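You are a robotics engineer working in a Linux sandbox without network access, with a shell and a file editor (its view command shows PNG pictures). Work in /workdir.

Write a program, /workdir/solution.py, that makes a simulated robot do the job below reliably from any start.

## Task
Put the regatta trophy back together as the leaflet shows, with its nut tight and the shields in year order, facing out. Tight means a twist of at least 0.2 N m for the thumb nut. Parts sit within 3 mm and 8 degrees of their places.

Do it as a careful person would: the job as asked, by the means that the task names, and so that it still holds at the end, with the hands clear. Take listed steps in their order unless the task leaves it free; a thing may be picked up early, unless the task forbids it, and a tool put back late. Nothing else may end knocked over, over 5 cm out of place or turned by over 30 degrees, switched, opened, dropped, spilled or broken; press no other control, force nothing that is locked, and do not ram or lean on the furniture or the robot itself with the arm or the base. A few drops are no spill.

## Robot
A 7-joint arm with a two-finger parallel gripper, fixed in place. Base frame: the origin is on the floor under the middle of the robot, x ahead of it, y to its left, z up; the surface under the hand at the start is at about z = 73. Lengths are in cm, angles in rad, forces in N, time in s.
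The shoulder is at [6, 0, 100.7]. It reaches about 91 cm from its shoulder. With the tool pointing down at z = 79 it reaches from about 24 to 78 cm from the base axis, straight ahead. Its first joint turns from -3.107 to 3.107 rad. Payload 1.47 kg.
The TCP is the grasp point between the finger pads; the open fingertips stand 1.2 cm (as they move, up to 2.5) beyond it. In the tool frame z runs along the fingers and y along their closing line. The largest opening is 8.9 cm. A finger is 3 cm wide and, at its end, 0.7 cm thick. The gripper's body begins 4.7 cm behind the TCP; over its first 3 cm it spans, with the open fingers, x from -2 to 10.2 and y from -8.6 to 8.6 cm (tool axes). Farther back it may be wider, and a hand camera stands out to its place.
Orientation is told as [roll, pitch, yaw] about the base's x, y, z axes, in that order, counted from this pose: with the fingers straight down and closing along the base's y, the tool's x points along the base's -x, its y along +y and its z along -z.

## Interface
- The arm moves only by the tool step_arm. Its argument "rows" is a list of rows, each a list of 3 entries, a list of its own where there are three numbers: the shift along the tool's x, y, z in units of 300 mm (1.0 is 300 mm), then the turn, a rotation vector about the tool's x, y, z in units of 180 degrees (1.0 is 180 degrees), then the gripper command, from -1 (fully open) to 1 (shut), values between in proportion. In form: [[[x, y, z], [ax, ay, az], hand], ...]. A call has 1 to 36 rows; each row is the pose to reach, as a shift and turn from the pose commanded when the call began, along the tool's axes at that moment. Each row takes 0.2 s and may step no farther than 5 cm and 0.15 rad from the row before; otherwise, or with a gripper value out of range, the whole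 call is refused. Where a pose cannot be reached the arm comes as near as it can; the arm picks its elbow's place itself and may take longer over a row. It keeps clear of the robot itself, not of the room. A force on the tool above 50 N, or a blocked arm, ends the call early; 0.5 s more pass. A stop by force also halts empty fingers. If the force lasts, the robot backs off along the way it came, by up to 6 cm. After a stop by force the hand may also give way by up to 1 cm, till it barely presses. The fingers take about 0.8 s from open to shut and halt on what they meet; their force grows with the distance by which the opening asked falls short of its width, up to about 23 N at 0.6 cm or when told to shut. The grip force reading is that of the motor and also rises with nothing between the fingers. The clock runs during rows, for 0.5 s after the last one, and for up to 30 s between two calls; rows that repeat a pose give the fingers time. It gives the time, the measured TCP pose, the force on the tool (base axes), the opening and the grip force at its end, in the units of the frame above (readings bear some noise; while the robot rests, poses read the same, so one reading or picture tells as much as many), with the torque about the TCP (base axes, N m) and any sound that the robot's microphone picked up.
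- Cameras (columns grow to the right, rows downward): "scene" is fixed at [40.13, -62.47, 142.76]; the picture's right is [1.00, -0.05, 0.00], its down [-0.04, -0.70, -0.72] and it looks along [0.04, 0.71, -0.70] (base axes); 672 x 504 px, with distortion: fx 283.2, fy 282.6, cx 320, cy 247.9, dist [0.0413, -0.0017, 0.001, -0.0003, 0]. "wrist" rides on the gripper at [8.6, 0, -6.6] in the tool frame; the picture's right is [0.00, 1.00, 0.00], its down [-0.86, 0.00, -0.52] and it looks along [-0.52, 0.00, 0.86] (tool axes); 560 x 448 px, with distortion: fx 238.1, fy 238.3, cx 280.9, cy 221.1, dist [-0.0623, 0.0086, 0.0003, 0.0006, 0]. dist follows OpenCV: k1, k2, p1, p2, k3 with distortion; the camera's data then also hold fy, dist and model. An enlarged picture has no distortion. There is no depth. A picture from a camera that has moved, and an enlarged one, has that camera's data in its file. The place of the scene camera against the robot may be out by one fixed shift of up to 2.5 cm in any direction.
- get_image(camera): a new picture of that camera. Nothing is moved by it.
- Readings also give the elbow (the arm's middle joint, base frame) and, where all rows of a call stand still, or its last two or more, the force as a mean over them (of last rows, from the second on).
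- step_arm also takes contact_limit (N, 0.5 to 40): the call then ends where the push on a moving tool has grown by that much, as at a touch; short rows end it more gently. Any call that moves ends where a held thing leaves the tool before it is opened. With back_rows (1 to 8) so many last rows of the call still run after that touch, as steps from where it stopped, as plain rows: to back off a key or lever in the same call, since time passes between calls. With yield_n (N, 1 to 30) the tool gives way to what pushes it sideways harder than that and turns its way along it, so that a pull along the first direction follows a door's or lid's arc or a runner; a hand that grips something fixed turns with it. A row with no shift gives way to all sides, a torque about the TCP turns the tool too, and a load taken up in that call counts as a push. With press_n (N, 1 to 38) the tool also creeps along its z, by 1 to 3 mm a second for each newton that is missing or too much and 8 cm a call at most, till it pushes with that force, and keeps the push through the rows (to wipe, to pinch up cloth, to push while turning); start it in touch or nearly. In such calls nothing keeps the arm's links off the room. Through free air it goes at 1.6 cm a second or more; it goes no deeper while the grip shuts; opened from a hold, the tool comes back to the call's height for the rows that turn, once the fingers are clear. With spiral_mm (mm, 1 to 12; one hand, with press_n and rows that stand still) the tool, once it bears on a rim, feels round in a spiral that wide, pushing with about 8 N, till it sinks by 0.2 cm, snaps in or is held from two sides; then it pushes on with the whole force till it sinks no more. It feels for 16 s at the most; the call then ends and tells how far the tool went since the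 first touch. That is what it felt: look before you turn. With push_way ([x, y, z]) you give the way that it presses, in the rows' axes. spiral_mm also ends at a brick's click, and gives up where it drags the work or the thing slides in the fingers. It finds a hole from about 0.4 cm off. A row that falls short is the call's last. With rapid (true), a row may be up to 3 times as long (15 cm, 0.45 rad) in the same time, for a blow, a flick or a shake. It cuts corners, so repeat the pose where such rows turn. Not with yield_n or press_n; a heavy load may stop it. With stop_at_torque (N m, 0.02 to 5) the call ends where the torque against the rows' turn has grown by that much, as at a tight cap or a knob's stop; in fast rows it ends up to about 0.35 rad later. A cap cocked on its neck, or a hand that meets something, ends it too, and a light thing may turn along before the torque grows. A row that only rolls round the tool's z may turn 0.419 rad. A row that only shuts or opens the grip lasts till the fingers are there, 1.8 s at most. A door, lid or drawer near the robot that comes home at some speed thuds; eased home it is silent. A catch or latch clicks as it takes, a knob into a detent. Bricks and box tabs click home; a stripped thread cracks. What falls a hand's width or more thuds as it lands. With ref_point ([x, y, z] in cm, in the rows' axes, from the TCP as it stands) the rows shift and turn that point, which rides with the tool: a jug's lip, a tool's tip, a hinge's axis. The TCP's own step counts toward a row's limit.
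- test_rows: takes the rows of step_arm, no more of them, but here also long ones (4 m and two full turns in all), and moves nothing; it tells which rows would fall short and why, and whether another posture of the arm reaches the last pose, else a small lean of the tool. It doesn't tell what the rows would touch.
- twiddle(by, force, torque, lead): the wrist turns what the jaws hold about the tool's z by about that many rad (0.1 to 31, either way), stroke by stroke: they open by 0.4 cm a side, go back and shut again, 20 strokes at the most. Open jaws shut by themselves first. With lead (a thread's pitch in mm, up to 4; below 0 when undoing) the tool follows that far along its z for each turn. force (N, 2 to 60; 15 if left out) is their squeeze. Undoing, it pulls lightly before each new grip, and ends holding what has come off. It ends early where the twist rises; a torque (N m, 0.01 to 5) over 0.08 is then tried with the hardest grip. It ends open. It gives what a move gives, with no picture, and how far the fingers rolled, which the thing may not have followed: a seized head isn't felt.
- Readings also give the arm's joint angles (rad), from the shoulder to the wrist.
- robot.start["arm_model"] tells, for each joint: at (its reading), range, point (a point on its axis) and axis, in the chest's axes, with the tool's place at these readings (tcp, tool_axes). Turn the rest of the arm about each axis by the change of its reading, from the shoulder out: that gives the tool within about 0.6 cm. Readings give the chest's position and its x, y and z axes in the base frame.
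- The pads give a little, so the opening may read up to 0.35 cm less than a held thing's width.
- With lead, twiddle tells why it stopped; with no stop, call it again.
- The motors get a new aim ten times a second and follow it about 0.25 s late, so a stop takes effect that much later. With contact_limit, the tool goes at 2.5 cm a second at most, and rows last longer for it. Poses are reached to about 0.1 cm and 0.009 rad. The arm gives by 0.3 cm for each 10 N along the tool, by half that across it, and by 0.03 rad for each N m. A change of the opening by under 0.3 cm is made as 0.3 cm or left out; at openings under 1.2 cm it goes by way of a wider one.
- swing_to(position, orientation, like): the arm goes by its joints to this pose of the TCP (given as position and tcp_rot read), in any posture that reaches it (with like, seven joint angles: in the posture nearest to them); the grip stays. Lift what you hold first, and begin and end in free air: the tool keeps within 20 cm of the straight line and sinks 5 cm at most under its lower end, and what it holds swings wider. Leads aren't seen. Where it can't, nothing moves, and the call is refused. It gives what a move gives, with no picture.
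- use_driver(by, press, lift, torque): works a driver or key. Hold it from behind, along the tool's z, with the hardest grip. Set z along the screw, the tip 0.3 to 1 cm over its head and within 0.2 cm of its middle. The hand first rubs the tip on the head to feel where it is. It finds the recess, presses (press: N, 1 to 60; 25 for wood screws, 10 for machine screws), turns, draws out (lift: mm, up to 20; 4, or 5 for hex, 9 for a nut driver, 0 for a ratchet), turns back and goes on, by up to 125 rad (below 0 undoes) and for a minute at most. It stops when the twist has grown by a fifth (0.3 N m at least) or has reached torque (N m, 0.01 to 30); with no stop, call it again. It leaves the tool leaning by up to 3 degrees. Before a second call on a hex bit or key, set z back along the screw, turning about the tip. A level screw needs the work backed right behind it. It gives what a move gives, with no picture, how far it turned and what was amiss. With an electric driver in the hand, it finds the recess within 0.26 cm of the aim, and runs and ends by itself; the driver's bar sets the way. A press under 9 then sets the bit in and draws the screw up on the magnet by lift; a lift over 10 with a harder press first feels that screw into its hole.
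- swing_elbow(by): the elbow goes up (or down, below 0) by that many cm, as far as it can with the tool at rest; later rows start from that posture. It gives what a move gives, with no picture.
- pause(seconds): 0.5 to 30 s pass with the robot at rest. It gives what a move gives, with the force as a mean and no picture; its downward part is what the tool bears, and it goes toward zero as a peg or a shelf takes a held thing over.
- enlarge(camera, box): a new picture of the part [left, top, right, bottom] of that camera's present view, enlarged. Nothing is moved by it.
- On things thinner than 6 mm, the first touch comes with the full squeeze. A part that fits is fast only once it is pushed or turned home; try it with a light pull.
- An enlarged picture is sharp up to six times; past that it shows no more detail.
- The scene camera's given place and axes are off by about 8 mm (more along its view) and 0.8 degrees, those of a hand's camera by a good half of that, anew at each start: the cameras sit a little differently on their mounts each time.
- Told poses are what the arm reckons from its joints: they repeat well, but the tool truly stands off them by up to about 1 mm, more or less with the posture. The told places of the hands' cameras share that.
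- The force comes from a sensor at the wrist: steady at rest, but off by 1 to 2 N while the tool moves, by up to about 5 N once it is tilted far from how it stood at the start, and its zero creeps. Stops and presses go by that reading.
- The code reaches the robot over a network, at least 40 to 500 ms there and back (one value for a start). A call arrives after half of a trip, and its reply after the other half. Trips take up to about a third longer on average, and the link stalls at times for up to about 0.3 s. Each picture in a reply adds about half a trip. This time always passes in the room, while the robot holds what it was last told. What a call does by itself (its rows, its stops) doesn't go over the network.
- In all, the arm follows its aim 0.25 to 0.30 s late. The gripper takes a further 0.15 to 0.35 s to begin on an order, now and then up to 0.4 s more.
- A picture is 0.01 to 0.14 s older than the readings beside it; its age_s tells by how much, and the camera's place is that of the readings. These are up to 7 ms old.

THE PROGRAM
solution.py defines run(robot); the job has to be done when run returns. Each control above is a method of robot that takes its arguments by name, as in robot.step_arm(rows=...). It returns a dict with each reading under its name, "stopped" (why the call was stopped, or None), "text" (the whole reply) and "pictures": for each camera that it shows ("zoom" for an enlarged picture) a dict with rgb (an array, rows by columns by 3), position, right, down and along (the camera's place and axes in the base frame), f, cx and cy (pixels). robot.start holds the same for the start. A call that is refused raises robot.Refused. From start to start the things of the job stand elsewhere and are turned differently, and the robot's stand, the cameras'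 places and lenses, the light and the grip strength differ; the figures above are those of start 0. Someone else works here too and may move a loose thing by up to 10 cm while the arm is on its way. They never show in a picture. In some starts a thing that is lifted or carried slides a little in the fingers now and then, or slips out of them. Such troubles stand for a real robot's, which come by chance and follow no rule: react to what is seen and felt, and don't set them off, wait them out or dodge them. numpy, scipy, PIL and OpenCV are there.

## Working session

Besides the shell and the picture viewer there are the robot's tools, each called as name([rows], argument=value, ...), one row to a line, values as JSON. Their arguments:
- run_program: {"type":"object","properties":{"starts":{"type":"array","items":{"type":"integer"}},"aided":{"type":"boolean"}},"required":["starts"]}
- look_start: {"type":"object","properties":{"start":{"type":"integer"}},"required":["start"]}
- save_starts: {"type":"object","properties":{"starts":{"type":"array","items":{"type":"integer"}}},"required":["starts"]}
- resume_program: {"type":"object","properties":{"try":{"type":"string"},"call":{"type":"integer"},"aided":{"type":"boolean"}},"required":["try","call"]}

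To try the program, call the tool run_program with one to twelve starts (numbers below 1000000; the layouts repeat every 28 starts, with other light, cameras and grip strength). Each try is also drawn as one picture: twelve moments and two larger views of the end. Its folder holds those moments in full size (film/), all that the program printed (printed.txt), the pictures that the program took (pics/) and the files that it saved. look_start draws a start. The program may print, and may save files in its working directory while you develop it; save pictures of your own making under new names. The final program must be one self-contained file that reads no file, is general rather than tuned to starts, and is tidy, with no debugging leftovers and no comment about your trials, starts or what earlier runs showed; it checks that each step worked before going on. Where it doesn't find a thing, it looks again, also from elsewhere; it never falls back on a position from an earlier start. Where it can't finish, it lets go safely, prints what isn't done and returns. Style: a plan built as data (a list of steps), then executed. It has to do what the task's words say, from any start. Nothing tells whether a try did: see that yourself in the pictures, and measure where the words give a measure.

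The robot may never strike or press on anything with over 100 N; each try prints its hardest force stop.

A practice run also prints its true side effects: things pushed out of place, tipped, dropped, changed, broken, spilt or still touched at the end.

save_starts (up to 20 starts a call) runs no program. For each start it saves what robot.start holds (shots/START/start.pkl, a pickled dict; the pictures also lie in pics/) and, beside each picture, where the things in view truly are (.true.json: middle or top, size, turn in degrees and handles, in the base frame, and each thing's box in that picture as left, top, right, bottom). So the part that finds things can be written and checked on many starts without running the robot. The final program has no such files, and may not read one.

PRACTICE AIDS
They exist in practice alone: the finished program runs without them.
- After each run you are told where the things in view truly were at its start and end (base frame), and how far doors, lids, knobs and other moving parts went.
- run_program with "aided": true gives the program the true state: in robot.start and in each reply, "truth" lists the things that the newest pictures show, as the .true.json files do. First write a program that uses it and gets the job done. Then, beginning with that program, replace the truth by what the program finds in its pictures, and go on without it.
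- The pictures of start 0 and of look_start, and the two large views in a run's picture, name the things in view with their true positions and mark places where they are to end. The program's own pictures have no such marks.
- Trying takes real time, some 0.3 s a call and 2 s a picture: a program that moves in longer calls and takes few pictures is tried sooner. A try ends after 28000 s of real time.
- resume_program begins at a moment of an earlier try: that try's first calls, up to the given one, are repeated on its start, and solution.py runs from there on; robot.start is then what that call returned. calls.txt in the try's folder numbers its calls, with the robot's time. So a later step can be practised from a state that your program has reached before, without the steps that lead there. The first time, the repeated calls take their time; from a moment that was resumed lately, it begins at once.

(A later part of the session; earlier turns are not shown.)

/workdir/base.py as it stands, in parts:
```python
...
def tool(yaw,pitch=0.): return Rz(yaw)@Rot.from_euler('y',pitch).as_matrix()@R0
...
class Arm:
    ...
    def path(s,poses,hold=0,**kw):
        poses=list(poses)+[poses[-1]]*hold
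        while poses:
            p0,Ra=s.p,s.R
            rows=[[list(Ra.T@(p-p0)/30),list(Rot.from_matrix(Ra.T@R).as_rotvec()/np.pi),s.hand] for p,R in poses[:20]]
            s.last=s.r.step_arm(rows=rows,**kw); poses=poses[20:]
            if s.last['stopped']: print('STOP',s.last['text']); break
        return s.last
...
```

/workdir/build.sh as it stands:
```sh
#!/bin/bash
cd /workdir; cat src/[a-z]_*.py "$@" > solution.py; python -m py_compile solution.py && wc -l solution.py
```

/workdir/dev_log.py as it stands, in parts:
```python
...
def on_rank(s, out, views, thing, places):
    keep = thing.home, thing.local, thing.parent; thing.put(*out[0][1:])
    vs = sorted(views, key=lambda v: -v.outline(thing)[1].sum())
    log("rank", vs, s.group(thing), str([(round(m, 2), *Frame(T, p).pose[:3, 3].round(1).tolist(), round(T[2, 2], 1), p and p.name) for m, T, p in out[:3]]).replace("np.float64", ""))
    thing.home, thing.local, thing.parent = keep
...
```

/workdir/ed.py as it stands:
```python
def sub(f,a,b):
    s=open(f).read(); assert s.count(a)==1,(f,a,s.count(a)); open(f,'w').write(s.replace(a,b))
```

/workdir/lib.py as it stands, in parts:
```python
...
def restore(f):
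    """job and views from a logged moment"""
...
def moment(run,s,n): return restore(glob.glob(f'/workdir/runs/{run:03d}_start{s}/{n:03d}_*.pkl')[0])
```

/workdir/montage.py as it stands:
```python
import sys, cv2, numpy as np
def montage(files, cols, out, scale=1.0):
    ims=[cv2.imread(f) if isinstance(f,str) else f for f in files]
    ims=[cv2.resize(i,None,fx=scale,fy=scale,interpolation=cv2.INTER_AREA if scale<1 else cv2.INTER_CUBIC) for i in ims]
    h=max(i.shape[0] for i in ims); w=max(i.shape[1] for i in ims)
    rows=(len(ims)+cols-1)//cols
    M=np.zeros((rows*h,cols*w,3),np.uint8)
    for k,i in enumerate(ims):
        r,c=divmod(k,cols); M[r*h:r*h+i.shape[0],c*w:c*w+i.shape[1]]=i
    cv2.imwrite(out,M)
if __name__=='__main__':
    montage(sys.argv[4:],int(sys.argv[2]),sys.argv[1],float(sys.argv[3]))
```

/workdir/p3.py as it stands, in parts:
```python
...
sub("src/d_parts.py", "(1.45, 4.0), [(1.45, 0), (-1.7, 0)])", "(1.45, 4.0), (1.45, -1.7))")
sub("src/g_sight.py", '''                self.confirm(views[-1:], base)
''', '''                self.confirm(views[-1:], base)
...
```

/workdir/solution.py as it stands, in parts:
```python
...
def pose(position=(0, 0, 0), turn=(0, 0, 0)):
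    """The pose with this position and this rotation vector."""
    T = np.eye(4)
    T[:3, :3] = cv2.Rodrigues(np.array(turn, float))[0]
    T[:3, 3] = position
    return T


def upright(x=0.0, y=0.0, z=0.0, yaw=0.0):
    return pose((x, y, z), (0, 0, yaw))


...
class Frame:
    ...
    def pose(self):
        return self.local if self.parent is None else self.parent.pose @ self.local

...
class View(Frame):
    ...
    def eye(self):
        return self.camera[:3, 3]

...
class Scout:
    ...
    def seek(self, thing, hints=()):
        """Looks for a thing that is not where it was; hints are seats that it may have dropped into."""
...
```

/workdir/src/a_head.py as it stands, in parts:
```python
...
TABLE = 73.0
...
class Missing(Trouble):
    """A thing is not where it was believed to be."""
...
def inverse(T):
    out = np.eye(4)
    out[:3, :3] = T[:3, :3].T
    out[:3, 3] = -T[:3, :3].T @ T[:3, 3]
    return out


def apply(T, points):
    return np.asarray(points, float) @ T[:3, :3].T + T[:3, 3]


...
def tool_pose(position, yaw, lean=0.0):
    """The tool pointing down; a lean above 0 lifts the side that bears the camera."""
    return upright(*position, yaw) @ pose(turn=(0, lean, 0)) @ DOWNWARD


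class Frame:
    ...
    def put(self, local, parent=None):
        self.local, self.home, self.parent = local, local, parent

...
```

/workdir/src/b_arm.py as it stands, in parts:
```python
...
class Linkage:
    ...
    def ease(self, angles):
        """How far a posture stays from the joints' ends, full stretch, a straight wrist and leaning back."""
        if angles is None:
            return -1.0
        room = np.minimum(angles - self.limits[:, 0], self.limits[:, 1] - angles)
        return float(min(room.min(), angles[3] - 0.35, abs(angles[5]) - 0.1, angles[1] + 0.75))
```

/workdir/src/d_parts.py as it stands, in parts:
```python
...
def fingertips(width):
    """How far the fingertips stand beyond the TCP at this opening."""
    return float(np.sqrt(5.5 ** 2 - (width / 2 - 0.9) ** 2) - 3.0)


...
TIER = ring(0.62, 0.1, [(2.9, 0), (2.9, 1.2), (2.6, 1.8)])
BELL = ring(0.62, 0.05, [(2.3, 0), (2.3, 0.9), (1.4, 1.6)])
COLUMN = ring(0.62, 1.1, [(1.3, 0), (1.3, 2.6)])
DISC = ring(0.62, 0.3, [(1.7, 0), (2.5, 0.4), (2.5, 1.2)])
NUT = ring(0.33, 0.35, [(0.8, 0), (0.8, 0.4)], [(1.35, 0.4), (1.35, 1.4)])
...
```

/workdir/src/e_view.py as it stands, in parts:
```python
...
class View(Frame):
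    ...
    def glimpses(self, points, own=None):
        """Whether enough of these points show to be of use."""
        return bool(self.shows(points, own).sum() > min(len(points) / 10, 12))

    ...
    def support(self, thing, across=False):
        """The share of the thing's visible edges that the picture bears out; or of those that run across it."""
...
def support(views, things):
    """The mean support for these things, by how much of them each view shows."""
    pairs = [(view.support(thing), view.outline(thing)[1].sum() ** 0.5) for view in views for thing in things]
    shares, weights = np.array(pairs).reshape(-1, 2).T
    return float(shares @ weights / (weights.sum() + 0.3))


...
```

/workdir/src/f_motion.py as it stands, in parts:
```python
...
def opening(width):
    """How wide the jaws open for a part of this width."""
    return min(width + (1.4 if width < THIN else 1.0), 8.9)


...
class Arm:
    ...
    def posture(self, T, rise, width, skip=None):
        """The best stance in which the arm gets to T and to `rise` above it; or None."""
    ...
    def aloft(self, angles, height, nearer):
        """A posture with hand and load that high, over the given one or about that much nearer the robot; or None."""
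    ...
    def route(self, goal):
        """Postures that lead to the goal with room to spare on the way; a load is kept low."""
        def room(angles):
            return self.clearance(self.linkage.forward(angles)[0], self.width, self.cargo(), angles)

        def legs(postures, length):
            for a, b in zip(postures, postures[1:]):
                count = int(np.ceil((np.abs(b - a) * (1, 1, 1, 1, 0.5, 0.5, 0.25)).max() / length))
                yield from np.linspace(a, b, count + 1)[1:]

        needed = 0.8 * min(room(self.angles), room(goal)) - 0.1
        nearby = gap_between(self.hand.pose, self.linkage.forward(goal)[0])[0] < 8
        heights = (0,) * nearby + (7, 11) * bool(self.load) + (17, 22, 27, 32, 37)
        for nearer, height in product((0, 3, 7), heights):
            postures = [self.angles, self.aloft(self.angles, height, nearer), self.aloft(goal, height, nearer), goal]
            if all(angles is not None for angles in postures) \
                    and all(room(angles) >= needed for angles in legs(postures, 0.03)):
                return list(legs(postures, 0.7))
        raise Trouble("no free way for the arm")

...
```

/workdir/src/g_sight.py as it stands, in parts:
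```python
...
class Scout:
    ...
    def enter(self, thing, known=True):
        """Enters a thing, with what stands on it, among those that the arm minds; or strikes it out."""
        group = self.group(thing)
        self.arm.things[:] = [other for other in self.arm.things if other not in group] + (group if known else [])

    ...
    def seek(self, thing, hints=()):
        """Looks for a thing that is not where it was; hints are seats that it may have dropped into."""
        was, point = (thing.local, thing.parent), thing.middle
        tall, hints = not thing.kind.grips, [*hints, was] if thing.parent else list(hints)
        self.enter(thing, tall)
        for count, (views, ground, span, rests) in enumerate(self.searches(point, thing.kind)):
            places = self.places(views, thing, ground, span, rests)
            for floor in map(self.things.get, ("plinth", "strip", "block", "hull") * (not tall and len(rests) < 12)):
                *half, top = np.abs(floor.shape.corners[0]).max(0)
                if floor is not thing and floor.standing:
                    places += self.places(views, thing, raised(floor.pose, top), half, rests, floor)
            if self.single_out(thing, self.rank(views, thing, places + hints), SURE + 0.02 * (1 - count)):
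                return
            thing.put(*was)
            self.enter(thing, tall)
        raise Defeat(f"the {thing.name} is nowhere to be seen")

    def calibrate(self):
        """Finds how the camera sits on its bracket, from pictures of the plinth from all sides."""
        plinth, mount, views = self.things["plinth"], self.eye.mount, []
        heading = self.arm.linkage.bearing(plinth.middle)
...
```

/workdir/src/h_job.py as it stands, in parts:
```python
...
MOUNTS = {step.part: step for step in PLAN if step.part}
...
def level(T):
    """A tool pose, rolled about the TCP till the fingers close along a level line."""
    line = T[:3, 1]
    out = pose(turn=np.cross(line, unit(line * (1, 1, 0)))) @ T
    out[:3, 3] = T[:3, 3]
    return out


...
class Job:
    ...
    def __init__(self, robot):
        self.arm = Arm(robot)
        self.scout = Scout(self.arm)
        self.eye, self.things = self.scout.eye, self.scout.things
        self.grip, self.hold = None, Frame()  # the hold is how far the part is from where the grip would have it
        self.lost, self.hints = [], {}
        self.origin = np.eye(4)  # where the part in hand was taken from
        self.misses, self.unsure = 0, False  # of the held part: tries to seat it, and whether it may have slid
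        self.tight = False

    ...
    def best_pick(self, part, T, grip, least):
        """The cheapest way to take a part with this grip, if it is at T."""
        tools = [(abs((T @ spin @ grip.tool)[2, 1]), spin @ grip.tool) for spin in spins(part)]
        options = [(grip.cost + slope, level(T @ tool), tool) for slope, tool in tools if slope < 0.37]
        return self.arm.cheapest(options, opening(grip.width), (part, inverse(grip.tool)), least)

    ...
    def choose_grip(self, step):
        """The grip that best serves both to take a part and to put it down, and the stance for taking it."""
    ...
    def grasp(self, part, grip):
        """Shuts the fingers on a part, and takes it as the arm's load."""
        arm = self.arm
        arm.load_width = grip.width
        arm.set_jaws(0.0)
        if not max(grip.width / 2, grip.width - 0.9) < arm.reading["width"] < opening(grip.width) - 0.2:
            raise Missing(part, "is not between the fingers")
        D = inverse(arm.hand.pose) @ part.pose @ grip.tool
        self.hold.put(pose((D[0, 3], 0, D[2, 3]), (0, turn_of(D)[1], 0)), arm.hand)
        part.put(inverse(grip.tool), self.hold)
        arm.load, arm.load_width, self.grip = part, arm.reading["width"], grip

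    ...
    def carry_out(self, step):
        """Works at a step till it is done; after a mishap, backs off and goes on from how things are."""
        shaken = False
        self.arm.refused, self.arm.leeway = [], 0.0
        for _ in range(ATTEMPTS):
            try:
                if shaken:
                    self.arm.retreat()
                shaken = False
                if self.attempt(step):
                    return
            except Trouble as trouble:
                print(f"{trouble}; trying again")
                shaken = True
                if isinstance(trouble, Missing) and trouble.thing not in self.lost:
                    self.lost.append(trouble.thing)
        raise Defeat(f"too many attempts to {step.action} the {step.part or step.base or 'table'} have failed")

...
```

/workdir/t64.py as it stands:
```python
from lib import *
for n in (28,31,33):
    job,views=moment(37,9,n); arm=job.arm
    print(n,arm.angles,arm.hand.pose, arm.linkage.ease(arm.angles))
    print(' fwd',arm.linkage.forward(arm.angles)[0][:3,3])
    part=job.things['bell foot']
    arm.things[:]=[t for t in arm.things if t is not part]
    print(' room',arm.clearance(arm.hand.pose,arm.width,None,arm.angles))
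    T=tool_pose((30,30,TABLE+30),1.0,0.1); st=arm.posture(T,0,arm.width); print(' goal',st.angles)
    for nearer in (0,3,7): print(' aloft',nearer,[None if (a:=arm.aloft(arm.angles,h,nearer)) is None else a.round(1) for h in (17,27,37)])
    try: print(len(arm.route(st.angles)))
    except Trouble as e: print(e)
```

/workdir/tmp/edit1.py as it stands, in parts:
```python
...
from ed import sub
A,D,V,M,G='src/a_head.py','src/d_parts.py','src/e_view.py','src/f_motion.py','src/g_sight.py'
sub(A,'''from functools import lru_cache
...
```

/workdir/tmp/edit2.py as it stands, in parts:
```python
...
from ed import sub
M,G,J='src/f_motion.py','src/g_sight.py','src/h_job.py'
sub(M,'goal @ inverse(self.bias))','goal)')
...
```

```bash
cd /workdir; cat > t65.py <<'EOF'
from lib import *
for name,kind in (('tier',TIER),('bell',BELL),('column',COLUMN),('disc',DISC),('nut',NUT)):
    for g in kind.grips:
        if g.cost!=0.8: continue
        V=kind.shape.vertices; r=np.hypot(V[:,0],V[:,1]); zs=V[r>r.max()-0.01,2]
        line=np.array([(0,0,z) for z in np.arange(zs.min(),zs.max(),0.01)])
        x,y,z=apply(inverse(g.tool),line).T; tip=fingertips(g.width)
        inside=(np.abs(x)<1.6)&(z<tip)&(np.abs(x)-1.3+z-tip+0.3<0.3)
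        print(name,'tool z',g.tool[:3,2].round(2),'x',g.tool[:3,0].round(2),'cover',round(inside.sum()*0.01,2),'of',round(np.ptp(zs),2))
EOF
python t65.py; grep -n "not between" -B8 runs/037_start*/printed.txt | grep -E "grip w|not between|single_out" | cut -c1-150 | head -40
```

```text
tier tool z [ 0.57  0.   -0.82] x [-0.82  0.   -0.57] cover 0.88 of 1.2
tier tool z [-0.71  0.   -0.71] x [-0.71  0.    0.71] cover 0.95 of 1.2
tier tool z [-0.82  0.   -0.57] x [-0.57  0.    0.82] cover 0.88 of 1.2
tier tool z [ 0.57 -0.    0.82] x [-0.82 -0.    0.57] cover 1.2 of 1.2
tier tool z [-0.71 -0.    0.71] x [-0.71  0.   -0.71] cover 1.2 of 1.2
tier tool z [-0.82 -0.    0.57] x [-0.57  0.   -0.82] cover 1.2 of 1.2
bell tool z [ 0.57  0.   -0.82] x [-0.82  0.   -0.57] cover 0.51 of 0.9
bell tool z [-0.71  0.   -0.71] x [-0.71  0.    0.71] cover 0.65 of 0.9
bell tool z [-0.82  0.   -0.57] x [-0.57  0.    0.82] cover 0.65 of 0.9
bell tool z [ 0.57 -0.    0.82] x [-0.82 -0.    0.57] cover 0.9 of 0.9
bell tool z [-0.71 -0.    0.71] x [-0.71  0.   -0.71] cover 0.9 of 0.9
bell tool z [-0.82 -0.    0.57] x [-0.57  0.   -0.82] cover 0.9 of 0.9
column tool z [ 0.57  0.   -0.82] x [-0.82  0.   -0.57] cover 1.51 of 2.6
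column tool z [-0.71  0.   -0.71] x [-0.71  0.    0.71] cover 1.46 of 2.6
column tool z [-0.82  0.   -0.57] x [-0.57  0.    0.82] cover 1.55 of 2.6
disc tool z [ 0.57  0.   -0.82] x [-0.82  0.   -0.57] cover 0.8 of 0.8
disc tool z [-0.71  0.   -0.71] x [-0.71  0.    0.71] cover 0.8 of 0.8
disc tool z [-0.82  0.   -0.57] x [-0.57  0.    0.82] cover 0.8 of 0.8
disc tool z [ 0.57 -0.    0.82] x [-0.82 -0.    0.57] cover 0.49 of 0.8
disc tool z [-0.71 -0.    0.71] x [-0.71  0.   -0.71] cover 0.56 of 0.8
disc tool z [-0.82 -0.    0.57] x [-0.57  0.   -0.82] cover 0.49 of 0.8
nut tool z [ 0.57  0.   -0.82] x [-0.82  0.   -0.57] cover 0.35 of 1.0
nut tool z [-0.71  0.   -0.71] x [-0.71  0.    0.71] cover 0.32 of 1.0
nut tool z [-0.82  0.   -0.57] x [-0.57  0.    0.82] cover 0.42 of 1.0
nut tool z [ 0.57 -0.    0.82] x [-0.82 -0.    0.57] cover 0.0 of 1.0
nut tool z [-0.71 -0.    0.71] x [-0.71  0.   -0.71] cover 0.0 of 1.0
nut tool z [-0.82 -0.    0.57] x [-0.57  0.   -0.82] cover 0.03 of 1.0
runs/037_start11/printed.txt-110-  single_out thumb nut True [45.7  8.6 73.8] [ 0.  0. -1.] merit 0.85 cpu 123
runs/037_start11/printed.txt-112-  grip w 2.7 lean -35 cost 0.9 rise 6.0 [ 0.3 -0.1  0.   2.7 -1.5  0.4 -1. ]
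runs/037_start11/printed.txt:117:the thumb nut is not between the fingers; trying again
runs/037_start3/printed.txt-590-  single_out thumb nut True [34.6 30.4 73.9] [-0.  0. -1.] merit 0.87 cpu 555
runs/037_start3/printed.txt-592-  grip w 2.7 lean -35 cost 0.73 rise 4.5 [ 1.   0.   0.   2.6 -1.3  0.5 -0.9]
runs/037_start3/printed.txt:597:the thumb nut is not between the fingers; trying again
runs/037_start3/printed.txt-602-  single_out thumb nut True [35.3 30.5 73.9] [-0.  0. -1.] merit 0.88 cpu 571
runs/037_start3/printed.txt-604-  grip w 2.7 lean -35 cost 0.73 rise 4.5 [ 1.   0.   0.   2.6 -1.4  0.5 -1. ]
runs/037_start3/printed.txt:609:the thumb nut is not between the fingers; trying again
runs/037_start3/printed.txt-614-  single_out thumb nut True [35.9 30.5 73.9] [-0. -0. -1.] merit 0.87 cpu 586
runs/037_start3/printed.txt-616-  grip w 2.7 lean -35 cost 0.73 rise 4.5 [ 0.9  0.1  0.   2.6 -1.3  0.5 -1. ]
runs/037_start3/printed.txt:621:the thumb nut is not between the fingers; trying again
runs/037_start3/printed.txt-626-  single_out thumb nut True [36.6 30.7 73.9] [-0.  0. -1.] merit 0.88 cpu 602
runs/037_start3/printed.txt-628-  grip w 2.7 lean -35 cost 0.73 rise 4.5 [ 0.9  0.1  0.   2.6 -1.4  0.5 -1. ]
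runs/037_start3/printed.txt:633:the thumb nut is not between the fingers; trying again
runs/037_start3/printed.txt-638-  single_out thumb nut True [37.2 30.8 73.9] [-0.  0. -1.] merit 0.86 cpu 618
runs/037_start3/printed.txt-640-  grip w 2.7 lean -35 cost 0.73 rise 4.5 [ 0.9  0.1  0.   2.6 -1.4  0.5 -1. ]
runs/037_start3/printed.txt:645:the thumb nut is not between the fingers; trying again
runs/037_start3/printed.txt-650-  single_out thumb nut True [37.7 30.9 73.9] [-0.  0. -1.] merit 0.89 cpu 633
runs/037_start3/printed.txt-652-  grip w 2.7 lean -35 cost 0.73 rise 4.5 [ 0.9  0.1  0.   2.5 -1.4  0.5 -1. ]
runs/037_start3/printed.txt:657:the thumb nut is not between the fingers; trying again
runs/037_start3/printed.txt-662-  single_out thumb nut True [38.3 30.9 73.9] [-0.  0. -1.] merit 0.89 cpu 650
runs/037_start3/printed.txt-664-  grip w 2.7 lean -35 cost 0.73 rise 4.5 [ 0.9  0.1  0.   2.5 -1.4  0.5 -1. ]
runs/037_start3/printed.txt:669:the thumb nut is not between the fingers; trying again
```

```bash
cd /workdir; cat > t66.py <<'EOF'
from lib import *
from multiprocessing import Pool
def one(f):
    job,views=restore(f); me=f.split('_rank_')[1][:-4]
    if len(job.arm.things)<17: return None
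    job.arm.things[:]=[t for t in job.arm.things if t.name.split()[0]!=me or not t.kind.grips]
    out=[]
    for o in job.arm.things:
        if o.kind.round and o.at_rest and sum(v.glimpses(o.corners,o) for v in views)>1:
            tr=[np.linalg.norm(np.array(x['centre'])-o.middle) for v in views for x in v.truth or [] if x['name']==o.name]
            out.append((o.name,round(support(views,[o]),2),round(min(tr),1) if tr else None))
    return f,len(views),out
fs=sorted(glob.glob('runs/037_start*/*_rank_*.pkl')); fs=[f for f in fs if int(os.path.basename(f)[:3])>18]
print(len(fs))
with Pool(4) as p:
    for r in p.imap(one,fs[:400]):
        if r and any(s<0.5 for _,s,_ in r[2]): print(r)
EOF
nproc; timeout 400 python t66.py 2>&1 | sed 's/np.float64//g' | cut -c1-220 | head -70
```

```text
2
166
('runs/037_start20/023_rank_bell.pkl', 5, [('sea disc', 0.49, (0.2)), ('column', 0.47, (0.1))])
('runs/037_start20/024_rank_bell.pkl', 5, [('sea disc', 0.49, (0.2)), ('column', 0.47, (0.1))])
('runs/037_start3/028_rank_bell.pkl', 2, [('sea disc', 0.22, (3.4)), ('column', 0.73, (0.1))])
('runs/037_start3/031_rank_bell.pkl', 5, [('sea disc', 0.13, (3.4))])
('runs/037_start3/032_rank_bell.pkl', 5, [('sea disc', 0.13, (3.4))])
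('runs/037_start3/035_rank_bell.pkl', 5, [('sea disc', 0.19, (3.4)), ('column', 0.68, (0.1))])
('runs/037_start3/036_rank_bell.pkl', 5, [('sea disc', 0.12, (3.4))])
('runs/037_start3/037_rank_bell.pkl', 5, [('sea disc', 0.12, (3.4))])
('runs/037_start3/040_rank_bell.pkl', 5, [('sea disc', 0.19, (3.4)), ('column', 0.68, (0.1))])
('runs/037_start3/043_rank_bell.pkl', 5, [('sea disc', 0.11, (3.4))])
('runs/037_start3/044_rank_bell.pkl', 5, [('sea disc', 0.11, (3.4))])
('runs/037_start3/045_rank_bell.pkl', 7, [('sea disc', 0.34, (3.4)), ('column', 0.85, (0.1)), ('thumb nut', 0.85, (0.2))])
('runs/037_start3/052_rank_bell.pkl', 7, [('sea disc', 0.29, (3.4)), ('column', 0.75, (0.1)), ('thumb nut', 0.82, (0.2))])
('runs/037_start3/059_rank_bell.pkl', 7, [('sea disc', 0.3, (3.4)), ('column', 0.74, (0.1)), ('thumb nut', 0.88, (0.2))])
('runs/037_start9/279_rank_plinth.pkl', 7, [('sea disc', 0.28, None), ('thumb nut', 0.74, None)])
```

```bash
cd /workdir; cp -r src old/src_run037; cat > p4.py <<'EOF'
from ed import sub
sub('src/f_motion.py', '''        heights = (0,) * nearby + (7, 11) * bool(self.load) + (17, 22, 27, 32, 37)
        for nearer, height in product((0, 3, 7), heights):
            postures = [self.angles, self.aloft(self.angles, height, nearer), self.aloft(goal, height, nearer), goal]
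''', '''        heights = (0,) * nearby + (7, 11) * bool(self.load) + (17, 22, 27, 32, 37)
        for nearer, height in product((0, 3, 7), heights):
            postures = [self.angles, self.aloft(self.angles, height, nearer), self.aloft(goal, height, nearer), goal]
            if postures[1] is None and self.linkage.ease(self.angles) < 0.1:  # too cramped to go straight up
                del postures[1]
''')
sub('src/g_sight.py', '''            thing.put(*was)
            self.enter(thing, tall)
        raise Defeat''', '''            thing.put(*was)
            self.enter(thing, tall)
            for other in self.arm.things:  # a falling part may have knocked a ring away and taken its place
                if other.kind.round and other.at_rest and support(views, [other]) < 0.3 \\
                        and sum(view.glimpses(other.corners, other) for view in views) > 1:
                    raise Missing(other)
        raise Defeat''')
sub('src/h_job.py', '''        self.lost, self.hints = [], {}
''', '''        self.lost, self.hints = [], {}
        self.failed = []  # the grips that the part of this step has got away from
''')
sub('src/h_job.py', '''        options = [(grip.cost + slope, level(T @ tool), tool) for slope, tool in tools if slope < 0.37]
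''', '''        cost = grip.cost + 0.5 * sum(np.allclose(grip.tool[2], other.tool[2]) for other in self.failed)
        options = [(cost + slope, level(T @ tool), tool) for slope, tool in tools if slope < 0.37]
''')
sub('src/h_job.py', '''opening(grip.width) - 0.2:
            raise Missing''', '''opening(grip.width) - 0.2:
            self.failed.append(grip)
            raise Missing''')
sub('src/h_job.py', '''        self.arm.refused, self.arm.leeway = [], 0.0
''', '''        self.arm.refused, self.arm.leeway, self.failed = [], 0.0, []
''')
EOF
python p4.py; awk 'length>120' src/*; python t64.py 2>&1 | grep -vE "^ \[|aloft|fwd|goal|room"
ls runs/037_start3/*thumb*.pkl | sed -n 1,14p; sed -n 585,600p runs/037_start3/printed.txt | cut -c1-160
```

```text
28 [ 2.997  0.253 -1.559  2.798 -2.665  0.977 -3.061] [[ 0.101  0.829  0.55  22.52 ]
6
31 [ 3.054  0.408 -1.581  2.784 -2.66   0.887 -2.932] [[ 0.101  0.829  0.55  22.48 ]
no free way for the arm
33 [ 3.053  0.407 -1.581  2.786 -2.662  0.888 -2.932] [[ 0.101  0.828  0.552 22.54 ]
no free way for the arm
runs/037_start3/012_rank_thumb.pkl
runs/037_start3/013_rank_thumb.pkl
runs/037_start3/014_rank_thumb.pkl
runs/037_start3/345_conf_thumb.pkl
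runs/037_start3/346_conf_thumb.pkl
runs/037_start3/347_held_thumb.pkl
runs/037_start3/348_rank_thumb.pkl
runs/037_start3/349_rank_thumb.pkl
runs/037_start3/350_rank_thumb.pkl
runs/037_start3/351_conf_thumb.pkl
runs/037_start3/352_conf_thumb.pkl
runs/037_start3/353_rank_thumb.pkl
runs/037_start3/354_rank_thumb.pkl
runs/037_start3/355_rank_thumb.pkl
the thumb nut has slipped out of the fingers; trying again
  348_rank_thumb c 1824 [0.87] [((0.87), 34.5, 30.4, 74.4, (-1.0), None), ((0.75), 34.5, 30.4, 73.0, (1.0), None), ((0.65), 37.4, 38.7, 77.7, (0.0), None)]
  349_rank_thumb c 1844 [0.67] [((0.86), 34.6, 30.4, 74.4, (-1.0), None), ((0.81), 34.6, 30.4, 73.0, (1.0), None)]
  350_rank_thumb c 1844 [0.67] [((0.87), 34.6, 30.4, 74.4, (-1.0), None), ((0.86), 34.6, 30.4, 74.4, (-1.0), None), ((0.81), 34.6, 30.4, 73.0, (1.0), None)]
  ## ways [(0.87, -1.0), (0.6, 1.0)]
  single_out thumb nut True [34.6 30.4 73.9] [-0.  0. -1.] merit 0.87 cpu 555
thumb nut c 1844 t 3476.0 cpu 555
  grip w 2.7 lean -35 cost 0.73 rise 4.5 [ 1.   0.   0.   2.6 -1.3  0.5 -0.9]
  351_conf_thumb c 1851 [0.83] 
    step_arm c 1853 [32.96, 30.44, 75.83] [-0.8, -1.3, -0.4] w 3.72  stopped in row 26: the force on the tool changed by as much as was ask 
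  352_conf_thumb c 1855 [0.88] 
   MOVED thumb nut [37.0, 34.0, 83.2] [35.3, 30.6, 73.7] -89.0 32.0 180 call 1856
the thumb nut is not between the fingers; trying again
  353_rank_thumb c 1867 [0.87] [((0.87), 35.3, 30.5, 74.4, (-1.0), None), ((0.76), 35.2, 30.5, 73.0, (1.0), None), ((0.66), 38.1, 34.7, 77.7, (-0.0), None)]
  354_rank_thumb c 1887 [0.66] [((0.88), 35.3, 30.5, 74.4, (-1.0), None), ((0.81), 35.3, 30.5, 73.0, (1.0), None)]
  355_rank_thumb c 1887 [0.66] [((0.88), 35.3, 30.5, 74.4, (-1.0), None), ((0.88), 35.3, 30.5, 74.4, (-1.0), None), ((0.81), 35.3, 30.5, 73.0, (1.0), None)]
```

```bash
cd /workdir; cat > t67.py <<'EOF'
from lib import *
job,views=moment(37,3,351); part=job.things['thumb nut']; step=MOUNTS['thumb nut']
lean=lambda T: round(float(np.degrees(np.arccos(min(1,-T[2,2]))))*(1 if T[2,0]>-0.01 else -1))
job.origin=part.pose
for k in range(5):
    t=time.time(); g,st=job.choose_grip(step); print(k,lean(st.tool),g.width,g.cost,round(time.time()-t,1)); job.failed.append(g)
for n in (28,31,33):
    job,views=moment(37,9,n); arm=job.arm; part=job.things['bell foot']; arm.things[:]=[t for t in arm.things if t is not part]
    ok=0; tot=0
    for yaw in (0,1,2,3,-1,-2):
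        for p in ((30,30),(25,45),(45,20)):
            st=arm.posture(tool_pose((*p,TABLE+32),yaw,0.1),0,arm.width)
            if st:
                tot+=1
                try: arm.route(st.angles); ok+=1
                except Trouble: pass
    print(n,ok,tot)
EOF
python t67.py
```

```text
0 -35 2.7 0.8 8.1
1 55 2.7 0.8 8.1
2 45 2.7 0.8 8.3
3 -35 2.7 0.8 7.8
4 55 2.7 0.8 8.1
28 11 18
31 8 18
33 8 18
```

```bash
cd /workdir; cat > t68.py <<'EOF'
from lib import *
job,views=moment(37,3,28); s=job.scout; part=job.things['bell foot']; disc=job.things['sea disc']
s.searches=lambda point,kind: iter([(views,upright(*point[:2],TABLE),(22,22),kind.rests)])
_,close=moment(37,3,31)
for v in close: v.mount=job.eye.mount; v.things=job.arm.things
s.eye.look_round=lambda *a,aslant=False,**k: close[2:] if aslant else close[:2]
for t in (part,disc,part):
    try: s.seek(t); print(t.name,'found',t.middle,t.pose[2,2])
    except (Trouble,Defeat) as e: print(type(e).__name__,e)
print([(x['name'],x['centre'],x.get('tilt')) for x in close[0].truth if x['name'] in('bell foot','sea disc')])
EOF
python t68.py; ./build.sh; python -m pyflakes solution.py 2>&1 | head; awk 'length>120' solution.py; grep -nE "pickle|open\(|DEV|truth|imwrite" solution.py
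```

```text
Missing the sea disc is not where it was
sea disc found [29.712 46.357 73.778] 0.9999992775648884
bell foot found [31.33  52.098 73.974] 0.9999995658220854
[('bell foot', [31.4, 52.2, 73.8], 0), ('sea disc', [29.8, 46.5, 73.6], 0)]
1949 solution.py
python3.13: No module named pyflakes
```

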